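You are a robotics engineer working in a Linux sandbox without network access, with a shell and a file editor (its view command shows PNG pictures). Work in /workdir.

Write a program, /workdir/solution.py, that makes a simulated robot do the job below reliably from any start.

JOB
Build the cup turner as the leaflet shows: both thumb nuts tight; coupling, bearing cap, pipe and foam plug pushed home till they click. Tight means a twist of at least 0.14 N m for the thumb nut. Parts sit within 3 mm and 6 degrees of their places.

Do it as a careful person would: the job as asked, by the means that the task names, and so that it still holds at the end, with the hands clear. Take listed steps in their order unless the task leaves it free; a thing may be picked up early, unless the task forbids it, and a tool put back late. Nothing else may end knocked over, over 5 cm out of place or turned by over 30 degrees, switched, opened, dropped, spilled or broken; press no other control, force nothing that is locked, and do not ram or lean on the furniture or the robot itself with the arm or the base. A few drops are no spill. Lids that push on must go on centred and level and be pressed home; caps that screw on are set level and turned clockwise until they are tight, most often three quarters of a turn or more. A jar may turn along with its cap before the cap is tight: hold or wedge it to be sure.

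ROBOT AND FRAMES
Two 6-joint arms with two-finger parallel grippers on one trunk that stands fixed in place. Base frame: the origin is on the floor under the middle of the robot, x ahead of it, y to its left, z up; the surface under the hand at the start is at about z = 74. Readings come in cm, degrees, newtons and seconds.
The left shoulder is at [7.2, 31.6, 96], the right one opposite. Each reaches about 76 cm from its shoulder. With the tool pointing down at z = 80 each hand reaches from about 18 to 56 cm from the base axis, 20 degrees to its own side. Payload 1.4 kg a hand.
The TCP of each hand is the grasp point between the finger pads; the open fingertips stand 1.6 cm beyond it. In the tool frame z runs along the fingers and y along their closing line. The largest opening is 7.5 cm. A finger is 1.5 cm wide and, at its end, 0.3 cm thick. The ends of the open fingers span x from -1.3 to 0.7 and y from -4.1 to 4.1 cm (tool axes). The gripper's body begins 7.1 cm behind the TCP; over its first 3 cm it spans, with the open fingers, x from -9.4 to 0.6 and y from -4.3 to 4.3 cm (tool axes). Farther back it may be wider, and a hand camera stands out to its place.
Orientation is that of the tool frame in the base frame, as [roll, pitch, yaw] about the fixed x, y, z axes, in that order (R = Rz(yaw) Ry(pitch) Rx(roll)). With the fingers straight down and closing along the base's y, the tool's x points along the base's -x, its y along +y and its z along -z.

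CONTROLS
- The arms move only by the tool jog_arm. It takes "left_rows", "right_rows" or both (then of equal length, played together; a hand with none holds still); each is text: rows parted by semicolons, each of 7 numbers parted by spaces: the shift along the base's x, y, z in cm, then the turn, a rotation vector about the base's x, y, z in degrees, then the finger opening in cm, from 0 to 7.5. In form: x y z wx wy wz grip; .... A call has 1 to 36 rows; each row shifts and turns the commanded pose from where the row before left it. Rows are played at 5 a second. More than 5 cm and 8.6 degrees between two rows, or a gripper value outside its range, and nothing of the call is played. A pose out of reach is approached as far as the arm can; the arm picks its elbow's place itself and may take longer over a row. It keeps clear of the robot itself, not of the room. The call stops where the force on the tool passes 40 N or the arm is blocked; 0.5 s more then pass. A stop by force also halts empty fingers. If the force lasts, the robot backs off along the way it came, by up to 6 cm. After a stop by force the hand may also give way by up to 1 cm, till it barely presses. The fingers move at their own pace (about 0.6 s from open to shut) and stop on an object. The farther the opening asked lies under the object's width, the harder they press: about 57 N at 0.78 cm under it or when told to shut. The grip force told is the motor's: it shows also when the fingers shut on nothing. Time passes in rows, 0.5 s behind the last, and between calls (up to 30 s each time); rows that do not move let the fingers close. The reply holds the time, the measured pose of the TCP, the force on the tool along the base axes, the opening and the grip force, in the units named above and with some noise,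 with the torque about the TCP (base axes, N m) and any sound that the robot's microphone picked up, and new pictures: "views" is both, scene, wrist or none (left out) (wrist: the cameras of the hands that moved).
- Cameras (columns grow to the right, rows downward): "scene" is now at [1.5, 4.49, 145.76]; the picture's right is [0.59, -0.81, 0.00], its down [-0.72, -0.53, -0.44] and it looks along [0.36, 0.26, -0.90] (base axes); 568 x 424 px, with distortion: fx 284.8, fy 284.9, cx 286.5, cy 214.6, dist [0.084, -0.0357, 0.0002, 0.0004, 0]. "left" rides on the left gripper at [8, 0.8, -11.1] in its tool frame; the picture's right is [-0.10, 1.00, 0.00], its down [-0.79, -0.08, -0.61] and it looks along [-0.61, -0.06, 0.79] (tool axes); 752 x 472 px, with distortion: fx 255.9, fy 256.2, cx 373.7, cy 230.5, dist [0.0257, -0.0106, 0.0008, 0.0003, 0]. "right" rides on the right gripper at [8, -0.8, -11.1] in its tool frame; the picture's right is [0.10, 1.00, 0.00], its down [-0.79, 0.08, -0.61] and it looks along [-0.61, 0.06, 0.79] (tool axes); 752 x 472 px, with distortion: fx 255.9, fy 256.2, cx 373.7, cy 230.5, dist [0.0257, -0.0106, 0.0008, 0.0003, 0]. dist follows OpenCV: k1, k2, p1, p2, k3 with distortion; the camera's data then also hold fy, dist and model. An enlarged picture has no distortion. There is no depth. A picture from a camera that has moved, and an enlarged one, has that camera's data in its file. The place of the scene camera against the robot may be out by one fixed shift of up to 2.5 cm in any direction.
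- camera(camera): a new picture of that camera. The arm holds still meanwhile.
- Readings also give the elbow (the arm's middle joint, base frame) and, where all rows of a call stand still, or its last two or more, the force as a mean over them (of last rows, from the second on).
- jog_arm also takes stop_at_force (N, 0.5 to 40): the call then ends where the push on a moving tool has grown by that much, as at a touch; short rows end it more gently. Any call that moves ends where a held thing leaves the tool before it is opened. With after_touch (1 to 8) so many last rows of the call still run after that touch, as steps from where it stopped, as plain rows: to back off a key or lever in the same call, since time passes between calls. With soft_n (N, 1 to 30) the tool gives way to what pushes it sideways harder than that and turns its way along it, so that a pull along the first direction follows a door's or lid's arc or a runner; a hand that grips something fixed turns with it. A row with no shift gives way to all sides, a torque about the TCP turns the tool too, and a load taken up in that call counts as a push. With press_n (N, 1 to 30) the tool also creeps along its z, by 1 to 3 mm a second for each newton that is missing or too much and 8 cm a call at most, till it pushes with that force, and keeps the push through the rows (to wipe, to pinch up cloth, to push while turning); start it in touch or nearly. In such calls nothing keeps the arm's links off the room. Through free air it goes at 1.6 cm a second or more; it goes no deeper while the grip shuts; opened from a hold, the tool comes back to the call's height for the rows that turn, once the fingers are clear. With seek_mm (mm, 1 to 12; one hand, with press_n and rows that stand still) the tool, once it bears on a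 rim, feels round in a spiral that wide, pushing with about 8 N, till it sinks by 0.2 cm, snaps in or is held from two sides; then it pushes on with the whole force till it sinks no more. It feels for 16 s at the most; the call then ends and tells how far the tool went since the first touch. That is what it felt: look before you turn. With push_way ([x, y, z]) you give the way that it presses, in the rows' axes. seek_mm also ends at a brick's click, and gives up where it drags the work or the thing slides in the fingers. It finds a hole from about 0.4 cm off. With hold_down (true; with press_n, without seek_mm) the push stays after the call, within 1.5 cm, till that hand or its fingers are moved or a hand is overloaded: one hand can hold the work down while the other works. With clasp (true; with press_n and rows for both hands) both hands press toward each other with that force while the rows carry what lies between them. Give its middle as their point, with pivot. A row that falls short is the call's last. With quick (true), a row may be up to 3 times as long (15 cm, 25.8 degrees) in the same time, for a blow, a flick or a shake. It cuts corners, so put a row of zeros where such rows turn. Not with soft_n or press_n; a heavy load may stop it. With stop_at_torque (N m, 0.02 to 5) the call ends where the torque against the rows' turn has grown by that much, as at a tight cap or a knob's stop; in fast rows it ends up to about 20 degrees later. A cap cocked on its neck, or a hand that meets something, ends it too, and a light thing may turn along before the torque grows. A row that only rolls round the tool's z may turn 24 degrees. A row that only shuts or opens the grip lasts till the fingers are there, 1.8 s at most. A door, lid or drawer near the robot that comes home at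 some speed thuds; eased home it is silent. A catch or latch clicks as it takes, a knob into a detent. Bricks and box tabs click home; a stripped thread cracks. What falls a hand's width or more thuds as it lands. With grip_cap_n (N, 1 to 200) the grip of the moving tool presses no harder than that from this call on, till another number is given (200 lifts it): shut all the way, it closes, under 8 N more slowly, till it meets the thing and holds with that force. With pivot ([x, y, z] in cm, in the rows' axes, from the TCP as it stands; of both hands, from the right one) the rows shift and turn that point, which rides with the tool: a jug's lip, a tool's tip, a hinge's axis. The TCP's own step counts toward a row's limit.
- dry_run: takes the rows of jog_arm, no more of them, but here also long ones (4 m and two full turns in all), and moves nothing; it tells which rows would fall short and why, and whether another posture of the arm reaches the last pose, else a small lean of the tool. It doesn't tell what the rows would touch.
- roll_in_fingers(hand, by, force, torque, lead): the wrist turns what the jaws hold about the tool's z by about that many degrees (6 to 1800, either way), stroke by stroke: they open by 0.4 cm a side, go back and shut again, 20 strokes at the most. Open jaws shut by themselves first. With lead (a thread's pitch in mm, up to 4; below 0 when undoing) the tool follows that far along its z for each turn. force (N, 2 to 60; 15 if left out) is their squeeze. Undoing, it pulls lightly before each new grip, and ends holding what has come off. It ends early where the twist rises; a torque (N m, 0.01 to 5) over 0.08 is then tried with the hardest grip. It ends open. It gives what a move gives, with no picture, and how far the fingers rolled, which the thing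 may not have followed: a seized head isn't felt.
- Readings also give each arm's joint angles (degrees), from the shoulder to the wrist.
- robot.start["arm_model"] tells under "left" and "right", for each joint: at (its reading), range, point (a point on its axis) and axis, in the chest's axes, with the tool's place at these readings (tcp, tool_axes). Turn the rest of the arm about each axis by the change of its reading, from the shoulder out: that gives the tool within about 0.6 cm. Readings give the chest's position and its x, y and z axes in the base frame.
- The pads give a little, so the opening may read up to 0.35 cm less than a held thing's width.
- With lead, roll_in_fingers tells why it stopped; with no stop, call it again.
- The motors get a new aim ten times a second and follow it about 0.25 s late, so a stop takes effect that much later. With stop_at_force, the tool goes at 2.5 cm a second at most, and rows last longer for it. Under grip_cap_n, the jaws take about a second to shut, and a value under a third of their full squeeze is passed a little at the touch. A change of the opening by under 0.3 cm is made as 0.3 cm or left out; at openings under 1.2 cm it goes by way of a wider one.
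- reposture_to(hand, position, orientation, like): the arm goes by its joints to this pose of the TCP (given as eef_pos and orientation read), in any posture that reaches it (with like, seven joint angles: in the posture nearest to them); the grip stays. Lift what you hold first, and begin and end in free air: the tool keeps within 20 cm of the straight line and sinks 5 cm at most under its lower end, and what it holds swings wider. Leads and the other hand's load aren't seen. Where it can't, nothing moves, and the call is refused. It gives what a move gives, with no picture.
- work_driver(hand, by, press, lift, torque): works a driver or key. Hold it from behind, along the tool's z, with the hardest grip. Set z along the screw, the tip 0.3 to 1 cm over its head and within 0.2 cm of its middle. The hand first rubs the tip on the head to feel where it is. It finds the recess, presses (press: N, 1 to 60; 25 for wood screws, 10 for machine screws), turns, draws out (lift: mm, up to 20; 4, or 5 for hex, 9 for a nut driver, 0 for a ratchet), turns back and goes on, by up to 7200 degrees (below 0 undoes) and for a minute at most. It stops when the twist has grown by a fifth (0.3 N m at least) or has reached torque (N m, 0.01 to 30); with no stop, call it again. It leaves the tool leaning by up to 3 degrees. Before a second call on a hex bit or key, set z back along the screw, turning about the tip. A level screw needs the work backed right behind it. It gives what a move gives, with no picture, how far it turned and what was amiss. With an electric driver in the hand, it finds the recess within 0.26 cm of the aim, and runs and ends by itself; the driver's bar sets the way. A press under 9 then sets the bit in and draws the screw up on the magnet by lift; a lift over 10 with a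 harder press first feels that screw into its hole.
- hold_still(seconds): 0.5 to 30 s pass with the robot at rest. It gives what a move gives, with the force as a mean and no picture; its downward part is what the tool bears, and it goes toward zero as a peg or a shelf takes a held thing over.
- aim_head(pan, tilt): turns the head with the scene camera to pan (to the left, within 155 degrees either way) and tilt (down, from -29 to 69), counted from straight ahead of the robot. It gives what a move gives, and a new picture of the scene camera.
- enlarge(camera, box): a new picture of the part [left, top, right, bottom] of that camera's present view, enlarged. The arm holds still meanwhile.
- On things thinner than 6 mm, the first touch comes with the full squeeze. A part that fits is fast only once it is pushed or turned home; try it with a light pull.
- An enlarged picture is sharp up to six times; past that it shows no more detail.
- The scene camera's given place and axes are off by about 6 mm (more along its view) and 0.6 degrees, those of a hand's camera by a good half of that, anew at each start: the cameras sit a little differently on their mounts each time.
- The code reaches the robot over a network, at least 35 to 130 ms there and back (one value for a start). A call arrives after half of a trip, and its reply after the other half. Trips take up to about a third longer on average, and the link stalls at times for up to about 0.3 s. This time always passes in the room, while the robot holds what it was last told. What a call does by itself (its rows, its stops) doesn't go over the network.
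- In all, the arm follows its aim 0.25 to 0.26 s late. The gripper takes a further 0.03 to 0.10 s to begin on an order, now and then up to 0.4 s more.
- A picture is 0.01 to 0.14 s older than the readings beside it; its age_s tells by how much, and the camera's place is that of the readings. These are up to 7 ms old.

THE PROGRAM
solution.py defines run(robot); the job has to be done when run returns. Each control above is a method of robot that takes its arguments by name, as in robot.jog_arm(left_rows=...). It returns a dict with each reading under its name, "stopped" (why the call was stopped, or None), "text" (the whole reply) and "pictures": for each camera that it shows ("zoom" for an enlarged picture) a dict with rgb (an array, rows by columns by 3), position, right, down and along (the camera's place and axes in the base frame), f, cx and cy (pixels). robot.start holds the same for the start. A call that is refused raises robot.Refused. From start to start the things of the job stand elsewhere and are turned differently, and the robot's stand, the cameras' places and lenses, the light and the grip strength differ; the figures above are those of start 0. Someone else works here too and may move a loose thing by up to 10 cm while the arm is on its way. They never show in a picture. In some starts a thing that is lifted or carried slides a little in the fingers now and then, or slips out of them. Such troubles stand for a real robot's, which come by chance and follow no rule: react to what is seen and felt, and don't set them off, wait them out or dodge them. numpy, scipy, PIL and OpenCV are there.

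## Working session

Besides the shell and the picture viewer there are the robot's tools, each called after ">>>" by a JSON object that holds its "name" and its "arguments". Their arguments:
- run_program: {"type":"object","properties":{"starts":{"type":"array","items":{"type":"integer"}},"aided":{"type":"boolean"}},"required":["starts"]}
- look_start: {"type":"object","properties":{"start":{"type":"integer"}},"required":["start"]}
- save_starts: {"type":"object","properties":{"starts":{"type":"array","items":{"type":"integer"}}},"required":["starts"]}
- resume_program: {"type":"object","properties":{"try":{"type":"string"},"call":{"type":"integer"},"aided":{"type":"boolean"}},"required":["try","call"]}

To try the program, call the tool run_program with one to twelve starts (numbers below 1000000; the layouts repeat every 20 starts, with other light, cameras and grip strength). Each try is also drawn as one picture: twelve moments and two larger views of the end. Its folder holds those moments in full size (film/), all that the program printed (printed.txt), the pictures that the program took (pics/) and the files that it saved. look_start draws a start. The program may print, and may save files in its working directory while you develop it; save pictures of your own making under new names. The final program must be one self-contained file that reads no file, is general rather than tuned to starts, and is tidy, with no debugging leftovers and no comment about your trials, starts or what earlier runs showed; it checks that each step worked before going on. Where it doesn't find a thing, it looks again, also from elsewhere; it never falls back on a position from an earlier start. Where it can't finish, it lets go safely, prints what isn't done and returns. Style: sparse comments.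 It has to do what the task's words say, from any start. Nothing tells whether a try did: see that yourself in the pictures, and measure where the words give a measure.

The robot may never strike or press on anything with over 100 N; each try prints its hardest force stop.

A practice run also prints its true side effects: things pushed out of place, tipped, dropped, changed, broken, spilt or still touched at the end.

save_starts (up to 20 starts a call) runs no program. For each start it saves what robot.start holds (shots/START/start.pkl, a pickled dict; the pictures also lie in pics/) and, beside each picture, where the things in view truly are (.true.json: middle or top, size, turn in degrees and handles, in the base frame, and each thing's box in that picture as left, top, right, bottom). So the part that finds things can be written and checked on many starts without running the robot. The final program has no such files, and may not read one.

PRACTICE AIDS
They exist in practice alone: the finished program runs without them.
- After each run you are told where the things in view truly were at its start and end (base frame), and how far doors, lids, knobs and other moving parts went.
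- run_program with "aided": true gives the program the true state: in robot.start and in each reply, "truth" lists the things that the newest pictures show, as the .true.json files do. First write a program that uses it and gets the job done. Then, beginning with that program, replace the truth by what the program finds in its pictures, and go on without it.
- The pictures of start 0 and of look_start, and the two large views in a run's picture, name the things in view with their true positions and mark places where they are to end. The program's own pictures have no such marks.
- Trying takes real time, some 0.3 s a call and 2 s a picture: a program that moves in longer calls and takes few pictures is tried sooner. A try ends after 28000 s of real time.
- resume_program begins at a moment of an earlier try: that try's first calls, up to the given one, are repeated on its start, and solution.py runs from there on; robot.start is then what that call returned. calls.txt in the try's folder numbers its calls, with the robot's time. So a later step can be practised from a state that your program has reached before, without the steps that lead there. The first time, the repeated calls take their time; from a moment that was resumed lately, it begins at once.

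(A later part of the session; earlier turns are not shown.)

```bash
cd /workdir; cat src/l_push.py src/m_job.py src/k_nut.py
```

```text
# ---------------------------------------------------------------- push fits

# A hand at the pose T that pushes along way, at a point given in the tool's frame
Push = namedtuple('Push', 'arm T point way')


class Pusher(Screwer):
    def stance(self, arm, node, point, way, turns, opening):
        """The cost and pose of fingertips that push that way at a point; all is in the node's frame."""
        local = shifted(turns, point) @ pose((0, 0, -TIP))
        poses, ahead = node.T @ local, node.T[:3, :3] @ way
        q = arm.readings_for(poses)
        lead = arm.give(q, apply(node.T, point), 25 * ahead)
        ease = np.minimum(arm.ease(poses), arm.ease(poses @ BACK_OFF))
        ease = np.minimum(ease, np.nan_to_num(np.minimum(q + lead - LOW, HIGH - q - lead).min(1)))
        cost = np.where(ease > 3, np.abs(np.nan_to_num(lead)).max(1) / 2 + 25 / np.maximum(ease, 1), np.inf)
        room, hand = self.room(arm), arm.hand_balls(opening)
        for k in np.argsort(cost)[:np.isfinite(cost).sum()]:
            if all(self.clearance(arm, room, arm.readings_for(T), hand[hand[:, 2] < top]) > 0.5
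                   for T, top in ((poses[k], -1), (shifted(poses[k], -2.5 * ahead), 2), (poses[k] @ BACK_OFF, 2))):
                return cost[k], local[k]
        raise Trouble(f'the {arm.side} hand cannot reach the work')

    def touch(self, arm, node, point, way, turns, opening):
        """Sets the fingertips before a point of node, ready to push."""
        (cost, local), ahead = self.stance(arm, node, point, way, turns, opening), node.T[:3, :3] @ way
        say('touch', cost, (node.T @ local)[:3, 2], (node.T @ local)[:3, 0])
        self.travel(arm, shifted(node.T @ local, -2.5 * ahead), max(opening, 1))
        self.register(self.picture(arm.side))
        arm.order, arm.exit = opening, -3 * ahead
        self.shake(arm, arm.line(shifted(node.T @ local, -0.4 * ahead), 0.6), 3)
        return Push(arm, node.T @ local, TIP * Z, ahead)

    def hold_base(self, arm):
        turns = np.array([a @ b for a in about(1, np.arange(130, 231, 5)) for b in HALF_TURN])
        with contextlib.suppress(Trouble):
            return self.touch(arm, self.things['base'], (11, 0, 2.1), -Z, turns, WIDEST)
        return self.touch(arm, self.things['base'], (13.8, 0, 2.1), -Z, turns, WIDEST)

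    def on_axis(self, arm, thing, x):
        """Shut fingers before an end face."""
        turns = np.array([a @ b @ c for a in about(2, np.arange(-45, 46, 15) + 180 * (x > 0))
                          for b in about(1, np.arange(90, 151, 10)) for c in about(2, np.arange(0, 360, 45))])
        return self.touch(arm, thing, (x, 0, 0), -np.sign(x) * X, turns, 0)

    def bear(self, loads, rows):
        paths = {}
        for push, force in loads:
            q = push.arm.readings_for(push.T)
            if np.isnan(q).any():
                raise Trouble('a pose is out of reach')
            paths[push.arm] = q + push.arm.give(q, apply(push.T, push.point), force * push.way) + tremor(1, rows)
        return self.jog(paths)

    def clicked(self):
        return 'snap' in self.sounds or 'click' in self.sounds

    def press(self, push, stroke, most, brace=None):
        """Pushes ever harder, while the other hand keeps pace, till it clicks."""
        arm, way = push.arm, push.way

        def loads(force, lead):
            out = [(push._replace(T=shifted(push.T, (gone + lead) * way - trim)), force)]
            if brace:
                out.append((brace, (force > 0) * (min(6 + 1.3 * force, 31) if brace.way[2] < -0.7 else force - 1)))
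            return out

        force, trim, stopped = 3, np.zeros(3), None
        gone = gap(push.T, arm.T)[:3] @ way
        while force <= most and gone < stroke and not self.clicked():
            stopped = self.bear(loads(force, 0.12), 4)
            miss = apply(arm.T, push.point) - apply(push.T, push.point)
            force += 2 if miss @ way - gone < 0.3 else 0
            gone = miss @ way
            aside = miss - gone * way
            if norm(aside) > 1.5:
                break
            trim += 0.7 * unit(aside) * max(norm(aside) - 0.12, 0)
            say('press', force, gone, aside, arm.force, brace and (brace.arm.force, gap(brace.T, brace.arm.T)))
        for share in (0.65, 0.3, 0):
            trim *= 0.5
            stopped = stopped or self.bear(loads(share * force, 0), 2)

    def brace(self, arm, thing):
        """Sets the other hand so that the work stays put under this arm's push."""
        if SEATS[thing.name].way[2]:
            return None
        if arm is self.right:
            return self.on_axis(self.left, self.things['motor'], -1.3)
        return self.hold_base(self.right)

    def press_held(self, arm, thing, twin, opening):
        seat, brace = SEATS[thing.name], self.brace(arm, thing)
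        for attempt in range(3):
            if self.clicked():
                break
            if attempt:
                self.check_hold(arm)
                self.watch_tip(arm, thing, True)
            push = Push(arm, self.offered(thing, twin, seat.proud), thing.local[:3, 3], self.seat(thing)[1])
            self.press(push, seat.proud + 1.2, seat.force + 2 * attempt, brace)
        self.leave(self.other(arm))
        if not self.clicked():
            raise Trouble(f'the {thing.name} does not click')
        self.release(arm, thing, opening)

    def press_foam(self, foam):
        """Pushes the plug, which sits on the pipe, home with the fingertips."""
        seat = SEATS[foam.name]
        if not self.clicked():
            self.park(self.left)
            push = self.on_axis(self.right, foam, 2.8)
            self.press(push, 3.5, seat.force, self.brace(self.right, foam))
            for arm in self.arms[::-1]:
                self.leave(arm)
        if not self.clicked():
            raise Trouble('the foam plug does not click')
        self.put(foam, foam.parent, self.seat(foam)[0], spread(0.1, 1.5))


# ---------------------------------------------------------------- the job

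# The base is lifted by the rib between its middle slot and its recess.
RIB = [Grip(pose((1.52, 0, 1.74 + 0.3 * abs(np.sin(lean * RAD))), rot(lean * X) @ rot(90 * Z) @ rot(180 * Y)) @ flip
            @ pose(-TIP * Z), 2.76, abs(lean) / 6, 3.7) for lean in (0, -12, 12, -24, 24) for flip in HALF_TURN]
FOOT = balls([(x, y, 1) for x in np.linspace(-15, 15, 21) for y in np.linspace(-6, 6, 9)], 0)
WEIGHT = 4  # of the base, in N


def awkward(T):
    """How badly poses of the base suit the arms: it is best across the robot, with the motor's end on the left."""
    yaw = wrap(np.arctan2(T[..., 1, 0], T[..., 0, 0]) / RAD + 90)
    x, y = T[..., 0, 3], T[..., 1, 3]
    stretch = np.maximum(np.hypot(x - 6, y + 19) - 55.5, 0)
    return np.abs(yaw) / 8 + ((x - 36) / 6) ** 2 + ((y - 16) / 14) ** 2 + stretch ** 2


def flights(start, end, clutter):
    """Ways to carry the base over the clutter from one level pose to another, the lowest first."""
    step = gap(start, end)
    for height, yaw in itertools.product((1.5, 3, 5, 8), (step[5], step[5] - 360 * np.sign(step[5]))):
        shares = np.linspace(0, 1, int(abs(yaw) / 4.5 + norm(step[:3])) + 2)
        level = [nudged(start, np.r_[k * step[:3] + height * Z, 0, 0, k * yaw]) for k in shares]
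        if all(clutter.clearance(moved(shifted(T, -1.5 * Z), FOOT)) > 0.7 for T in level):
            rises = np.arange(0.3, height, 0.3)
            yield np.array([shifted(start, h * Z) for h in rises] + level + [shifted(end, h * Z) for h in rises[::-1]])


class Builder(Pusher):
    def __init__(self, robot):
        super().__init__(robot)
        self.base, self.done = self.things['base'], []

    def strays(self):
        return [part for part in self.known() if part.name in SEATS and part.name not in HOLDERS]

    def flight(self, arm, grip, T):
        """The poses by which an arm with that grip can carry the base to T, if it can."""
        room, hand = self.room(arm, (self.base, self.other(arm))), arm.hand_balls(grip.opening)
        for poses in flights(self.flat(self.base.T), T, Solids(self.clutter((self.base,)))):
            q = arm.readings_for(poses @ grip.T)
            if (arm.ease(poses @ grip.T).min() > 5 - 2 * bool(arm.held) and np.abs(np.diff(q, axis=0)).max() < 20
                    and all(self.clearance(arm, room, p, hand) > 0.8 - 0.3 * bool(arm.held) for p in q[::3])):
                return poses

    def flat(self, T):
        return pose((*T[:2, 3], self.table.T[2, 3]), rot(heading(T[:3, 0]) * Z))

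    def base_move(self):
        """A better place for the base, with the arm and grip that can bring it there."""
        (low, high), now, clutter = self.span(), self.flat(self.base.T), Solids(self.clutter((self.base,)))
        limit = awkward(now) - 1 if clutter.clearance(moved(now, FOOT)) > 0.1 else np.inf
        if limit < 1.5:
            return None
        spots = [(x, y, now[2, 3]) for x in np.arange(self.front() + 7, 50, 1.5) for y in np.arange(low + 38, high - 38, 0.7)]
        places = shifted(np.repeat(about(2, np.r_[-120:-60:5, -60:240:15])[:, None], len(spots), 1), spots).reshape(-1, 4, 4)
        places = np.array([now] + [T for T in places[awkward(places) < limit] if moved(T, FOOT)[:, 0].min() > self.front() - 2])
        gaps = np.array([clutter.clearance(moved(T, FOOT), 2.5) for T in places])
        costs = awkward(places) + np.where(gaps > 1, 2.5 - gaps, np.inf)
        for part in self.strays():
            costs += 3 * np.exp(-(norm((places @ pose((-11.5, 0, 0)) - part.T)[:, :3, 3], axis=1) / 10) ** 2)
        options = []
        for arm, grip in itertools.product(self.arms, RIB):
            ease = np.minimum(arm.ease(places @ grip.T), arm.ease(places @ grip.T @ BACK_OFF))
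            extra = grip.cost + self.whim * self.belief.random.random()
            options += [(cost + extra, arm, grip, T) for cost, T, e in list(zip(costs, places, ease))[1:]
                        if cost < np.inf and min(e, ease[0]) > 5]
        options.sort(key=lambda option: option[0])
        return next((option[1:] for option in options if self.flight(*option[1:]) is not None), None)

    def drop_base(self, arm):
        """Lowers the base onto the table and lets go of it."""
        with contextlib.suppress(Trouble):
            self.feed(arm, shifted(self.flat(self.base.T), -0.1 * Z) @ inv(self.base.local), 0 * Z)
        self.let_go(arm, RIB[0].opening)
        self.deposit(self.base, self.table, self.flat(self.base.T), (0.5, 0.5, 0.03, 0.2, 0.2, 3), arm)
        self.leave(arm)

    def place_base(self):
        """Turns and shifts the base, if need be, till both hands can work on it."""
        base = self.base
        for _ in range(5):
            self.locate(base)
            move = self.base_move()
            say('base', base.T[:2, 3], heading(base.T[:3, 0]), awkward(base.T), move and (move[0].side, move[1].cost, move[2][:2, 3], heading(move[2][:3, 0])))
            if not move:
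                return
            arm, grip, T = move
            self.park(self.other(arm))
            self.take(arm, base, grip)
            poses = self.flight(arm, grip, T)
            if poses is not None:
                tools, borne = poses @ inv(base.local), np.clip(2 * (poses[:, 2, 3:] - T[2, 3]), 0, 1)
                q = arm.readings_for(tools)
                self.follow(arm, q + borne * arm.give(q, tools[:, :3, 3], WEIGHT * Z))
            self.drop_base(arm)
            self.expect(base, self.picture(arm.side))

    def fit(self, thing):
        """Does one step of the leaflet, going on from wherever the part is."""
        seat, arm = SEATS[thing.name], None
        self.locate(self.things['base'])
        self.sounds = ''
        if not (thing.fitted and ('nut' in thing.name or thing.name == 'foam plug')):
            arm, twin, opening = self.fetch(thing, [self.right] if thing.name == 'pipe' else self.arms)
            self.insert(arm, thing, twin)
            if 'nut' in thing.name:
                arm = self.start_nut(arm, thing, opening)
            elif seat.force and thing.name != 'foam plug':
                self.press_held(arm, thing, twin, opening)
            else:
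                self.release(arm, thing, opening, seat.proud * (not self.clicked()))
        if 'nut' in thing.name:
            self.screw(arm, thing)
        elif thing.name == 'foam plug':
            self.press_foam(thing)

    def recover(self):
        """Frees the hands after a mishap."""
        self.call('hold_still', seconds=1)
        for arm in self.arms:
            thing = arm.held
            if thing and arm.opening < arm.hold - 0.6:
                self.put(thing, self.table, thing.T, spread(0, 0))
                arm.held, thing.known, thing.item = None, False, Item(thing.shape.mesh, thing)
            if not arm.held and arm.order < arm.opening - 0.3:
                self.fingers(arm, arm.opening + 1, grip_cap_n=200)
        for arm in sorted(self.arms, key=lambda a: a.held is not None):
            with contextlib.suppress(Trouble):
                self.drop_base(arm) if arm.held is self.base else self.leave(arm)

    def attempt(self, step, *arguments):
        for self.whim in range(6):
            try:
                return step(*arguments)
            except Trouble as trouble:
                say('TROUBLE', trouble)
                reason = trouble
                self.recover()
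        raise reason

    def prepare(self):
        self.attempt(self.survey)
        checkpoint(self, 'surveyed')
        self.attempt(self.place_base)
        for part in self.strays():
            if norm((part.T - self.base.T)[:2, 3]) < 26:
                self.attempt(self.make_way, part)

    def build(self):
        for name in list(SEATS)[len(self.done):]:
            checkpoint(self, name)
            self.attempt(self.fit, self.things[name])
            self.done.append(name)

    def lay_down(self, arm):
        """Puts a held part on a free spot, or else lowers it where it is."""
        thing = arm.held
        station = self.shelf(thing, [])(arm, thing, self.picks(arm, thing))
        _, place, grip = station.cheapest()
        with contextlib.suppress(Trouble):
            if place is not None:
                self.put_down(arm, thing, station.places[place], grip.opening)
        if arm.held:
            room, rows, depth = self.room(arm), moved(arm.T, self.load(arm, arm.opening)), 0
            while depth < 30 and room.clearance(moved(pose(-depth * Z), rows)) > 0.4:
                depth += 0.3
            with contextlib.suppress(Trouble):
                self.slide(arm, shifted(arm.T, -depth * Z))
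            self.let_go(arm, arm.width + 1)
            thing.known = False

    def retire(self):
        """Empties the hands and takes them away from the work."""
        for arm in self.arms:
            with contextlib.suppress(Trouble):
                if arm.held:
                    self.lay_down(arm)
                self.leave(arm)
        for arm in self.arms:
            with contextlib.suppress(Trouble):
                self.park(arm)


def run(robot):
    builder = Builder(robot)
    try:
        builder.prepare()
        builder.build()
    except Trouble as trouble:
        print(f'Stopped, as {trouble}. Not done:', ', '.join(list(SEATS)[len(builder.done):]))
    finally:
        builder.retire()


# ---------------------------------------------------------------- thumb nuts

PITCH, TIGHT = 0.1, 0.26  # cm for a turn, and the twist to aim at in N m


class Screwer(Handler):
    def over_nut(self, nut, yaws):
        """Tool poses that hold a nut from above."""
        host = self.things['motor upright'].T
        centre = host @ pose((*SEATS[nut.name].at[:2], nut.local[2, 3] + 1.25))
        return centre @ about(2, np.asarray(yaws) - heading(host[:3, 0])) @ turn(180 * Y)

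    def swing(self, arm, nut):
        """The first and last yaw of the longest free stroke."""
        yaws, room, hand = np.arange(270, -271, -5), self.room(arm, (nut, self.other(arm))), arm.hand_balls(4.2)
        poses = self.over_nut(nut, yaws)
        free = [e > 7 and self.clearance(arm, room, q, hand[hand[:, 2] < -2]) > 0.5
                for e, q in zip(arm.ease(poses), arm.readings_for(poses))]
        runs = [[yaw for _, yaw in run] for good, run in itertools.groupby(zip(free, yaws), lambda p: p[0]) if good]
        run = max(runs, key=len, default=[0])
        return run[0], run[-1]

    def regrip(self, nut):
        """Sets the open hand that can turn it the farthest round a nut on its stud."""
        arm = max(self.arms, key=lambda a: -np.diff(self.swing(a, nut)))
        first, last = self.swing(arm, nut)
        if first - last < 55:
            raise Trouble(f'there is no room to turn the {nut.name}')
        self.park(self.other(arm))
        self.travel(arm, self.over_nut(nut, first) @ BACK_OFF, 4.2)
        self.expect(nut, self.picture(arm.side))
        arm.exit = 4.5 * Z
        self.slide(arm, self.over_nut(nut, first) @ pose((0, 0, -1.2)))
        self.close_look(arm.side, nut.T[:3, 3], 3)
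        self.settle(arm, self.over_nut(nut, first), 0.1)
        return arm

    def start_nut(self, arm, nut, opening):
        """Leaves a held nut on its stud; tells the arm if its hand can go on to turn it from where it is."""
        host, seat = self.things['motor upright'], SEATS[nut.name]
        askew = angle(arm.T[:3, 2], -Z) > 8 or norm(nut.local[:2, 3]) > 0.3
        if askew:
            self.release(arm, nut, opening, seat.proud)
        arm.held, arm.exit, nut.fitted = None, None if askew else 4.5 * Z, True
        self.put(nut, host, host.T @ pose(seat.at + seat.proud * Z), (0.03, 0.03, 0.08, 0.5, 0.5, 0))
        if not askew and -np.diff(self.swing(arm, nut)) > 120:
            return arm
        self.fingers(arm, opening)
        self.leave(arm)

    def screw(self, arm, nut):
        """Runs a nut that stands on its stud down, and tightens it."""
        arm, seat = arm or self.regrip(nut), SEATS[nut.name]
        first, last = self.swing(arm, nut)

        def yaw():
            return (first + last) / 2 + wrap(heading(-arm.T[:3, 0]) - (first + last) / 2)

        def arc(to, step, press=0.0):
            path = arm.readings_for(self.over_nut(nut, np.linspace(yaw(), to, int(abs(to - yaw()) / step) + 2)[1:]))
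            return path + arm.give(path, nut.T[:3, 3], -press * Z)

        def tighten():
            self.fingers(arm, 0, grip_cap_n=200)
            aim, twists = yaw(), [0]
            while aim > last and (len(twists) < 12 or twists[-1] > 0.13):
                aim -= 5
                self.jog({arm: arm.aims(arc(aim, 20, 1.5))})
                twists.append(arm.moment[2])
                say('tighten', aim, yaw(), arm.moment)
                if np.mean(twists[-2:]) > TIGHT:
                    return True
            return False

        seated = False
        for stroke in range(32):
            self.fingers(arm, 0, grip_cap_n=18)
            if not 1.6 < arm.opening < 2.5:
                raise Trouble(f'the fingers missed the {nut.name}')
            if not seated:
                before = yaw()
                seated = self.jog({arm: arm.aims(arc(last, 15, 2.5))}, quick=True, stop_at_torque=0.11)
                seated = seated or arm.moment[2] > 0.13
                nut.local[2, 3] = max(nut.local[2, 3] - PITCH * (before - yaw()) / 360, seat.at[2])
                say('stroke', stroke, seated, gap(self.over_nut(nut, yaw()), arm.T), arm.moment, arm.opening, nut.local[2, 3])
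            if seated and yaw() > last + 45:
                if tighten():
                    break
                seated = False
            self.fingers(arm, 4.2)
            self.shake(arm, arc(first, 21), 4, quick=True)
            say('back', gap(self.over_nut(nut, yaw()), arm.T))
            if stroke % 5 == 2:
                self.belief.loosen(nut, 0.1 * np.eye(6)[2])
                self.close_look(arm.side, nut.T[:3, 3], 3)
        else:
            raise Trouble(f'the {nut.name} does not get tight')
        self.fingers(arm, 4.2, grip_cap_n=200)
        self.leave(arm)
        self.belief.loosen(nut, 0.1 * np.eye(6)[2])
        self.close_look(arm.side, nut.T[:3, 3], 3)
        say(nut.name, 'sits', gap(pose(seat.at), nut.local))
```

```bash
cd /workdir; cut -c1-200 runs/041_start16/log.txt | tail -n 12;  cut -c1-200 runs/041_start16/log.txt | grep -A12 '^\[256 '; ls runs/041_start16 | head -30; ls runs/041_start16/pics | head -3
```

```text
    ~~~~~~~~~~~~^^^^^^^^^^^^^^^^^^^^^^^^^^^^^
  File "solution.py", line 2573, in attempt
    self.recover()
    ~~~~~~~~~~~~^^
  File "solution.py", line 2554, in recover
    self.call('hold_still', seconds=1)
    ~~~~~~~~~^^^^^^^^^^^^^^^^^^^^^^^^^
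  File "solution.py", line 2686, in call
    if len(DEV.get('troubles', [])) > globals().get('MAXT', 3) or DEV['t'] > globals().get('MAXS', 2500): raise RuntimeError('dev stop')
                                                                                                          ^^^^^^^^^^^^^^^^^^^^^^^^^^^^^^
RuntimeError: dev stop

[256 564s] back [-0.1  -0.28 -0.2   0.    0.11  0.  ]
[257 564s]       again False (bar)
[257 564s]   pic55 left x3.1 3.8s L:0.58/317 leaflet:0.88/150(0.17) B1:0.64/51(0.18) base:0.77/54(0.21) MU:0.61/98(0.16) motor:0.55/197(0.14) n1:0.64/171(0.11) bar:0.60/203(0.12)
[259 576s] stroke 8 False [ 0.11 -0.17 -0.25  0.09 -0.04 -0.  ] [0.07 0.12 0.06] 2.09 11.75
[261 580s] back [-0.11  0.88 -0.5   2.31  0.47  0.  ]
[262 583s] TROUBLE the fingers missed the first nut
[266 588s]   pic56 left x1.0 0.3s base:0.70/93(0.13) leaflet:0.83/125(0.16) B1:0.87/93(0.16) PU:0.68/19(0.13) MU:0.46/38(0.12) motor:0.52/51(0.10) cap:0.57/22(0.17) bar:0.52/72(0.09) n1:0.50/45(0.11) 
[268 590s]   pic57 left x3.4 0.5s base:0.77/93(0.09) leaflet:0.88/113(0.08) B1:0.75/118(0.04) MU:0.54/135(0.07) motor:0.52/196(0.08) bar:0.34/216(0.09) n1:0.64/172(0.09) L:0.56/259
[274 608s]     jog_arm stopped in row 13 (left hand): the torque grew by the amount asked; the commanded pose is now the measured one
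[274 608s] stroke 0 stopped in row 13 (left hand): the torque grew by the amount asked; the commanded pose is now the measured one [ 0.03 -0.09 -0.11 -0.45  0.14  0.01] [-0.01 -0.02 -0.1 ] 2.08 11.75
[276 610s] tighten -59.45 -57.94 [-0.1   0.06  0.14]
[277 610s] tighten -64.45 -62.34 [-0.07  0.04  0.15]
[278 611s] tighten -69.45 -67.15 [-0.06  0.17  0.2 ]
calls.txt
ck_114.pkl
ck_140.pkl
ck_143.pkl
ck_169.pkl
ck_172.pkl
ck_189.pkl
ck_27.pkl
ck_283.pkl
ck_286.pkl
ck_355.pkl
ck_389.pkl
ck_415.pkl
ck_420.pkl
ck_423.pkl
ck_426.pkl
ck_427.pkl
ck_57.pkl
ck_88.pkl
ck_91.pkl
film
film.png
log.pkl
log.txt
pics
printed.txt
solution.py
spy01.pkl
spy02.pkl
spy03.pkl
000_left.json
000_left.png
000_right.json
```

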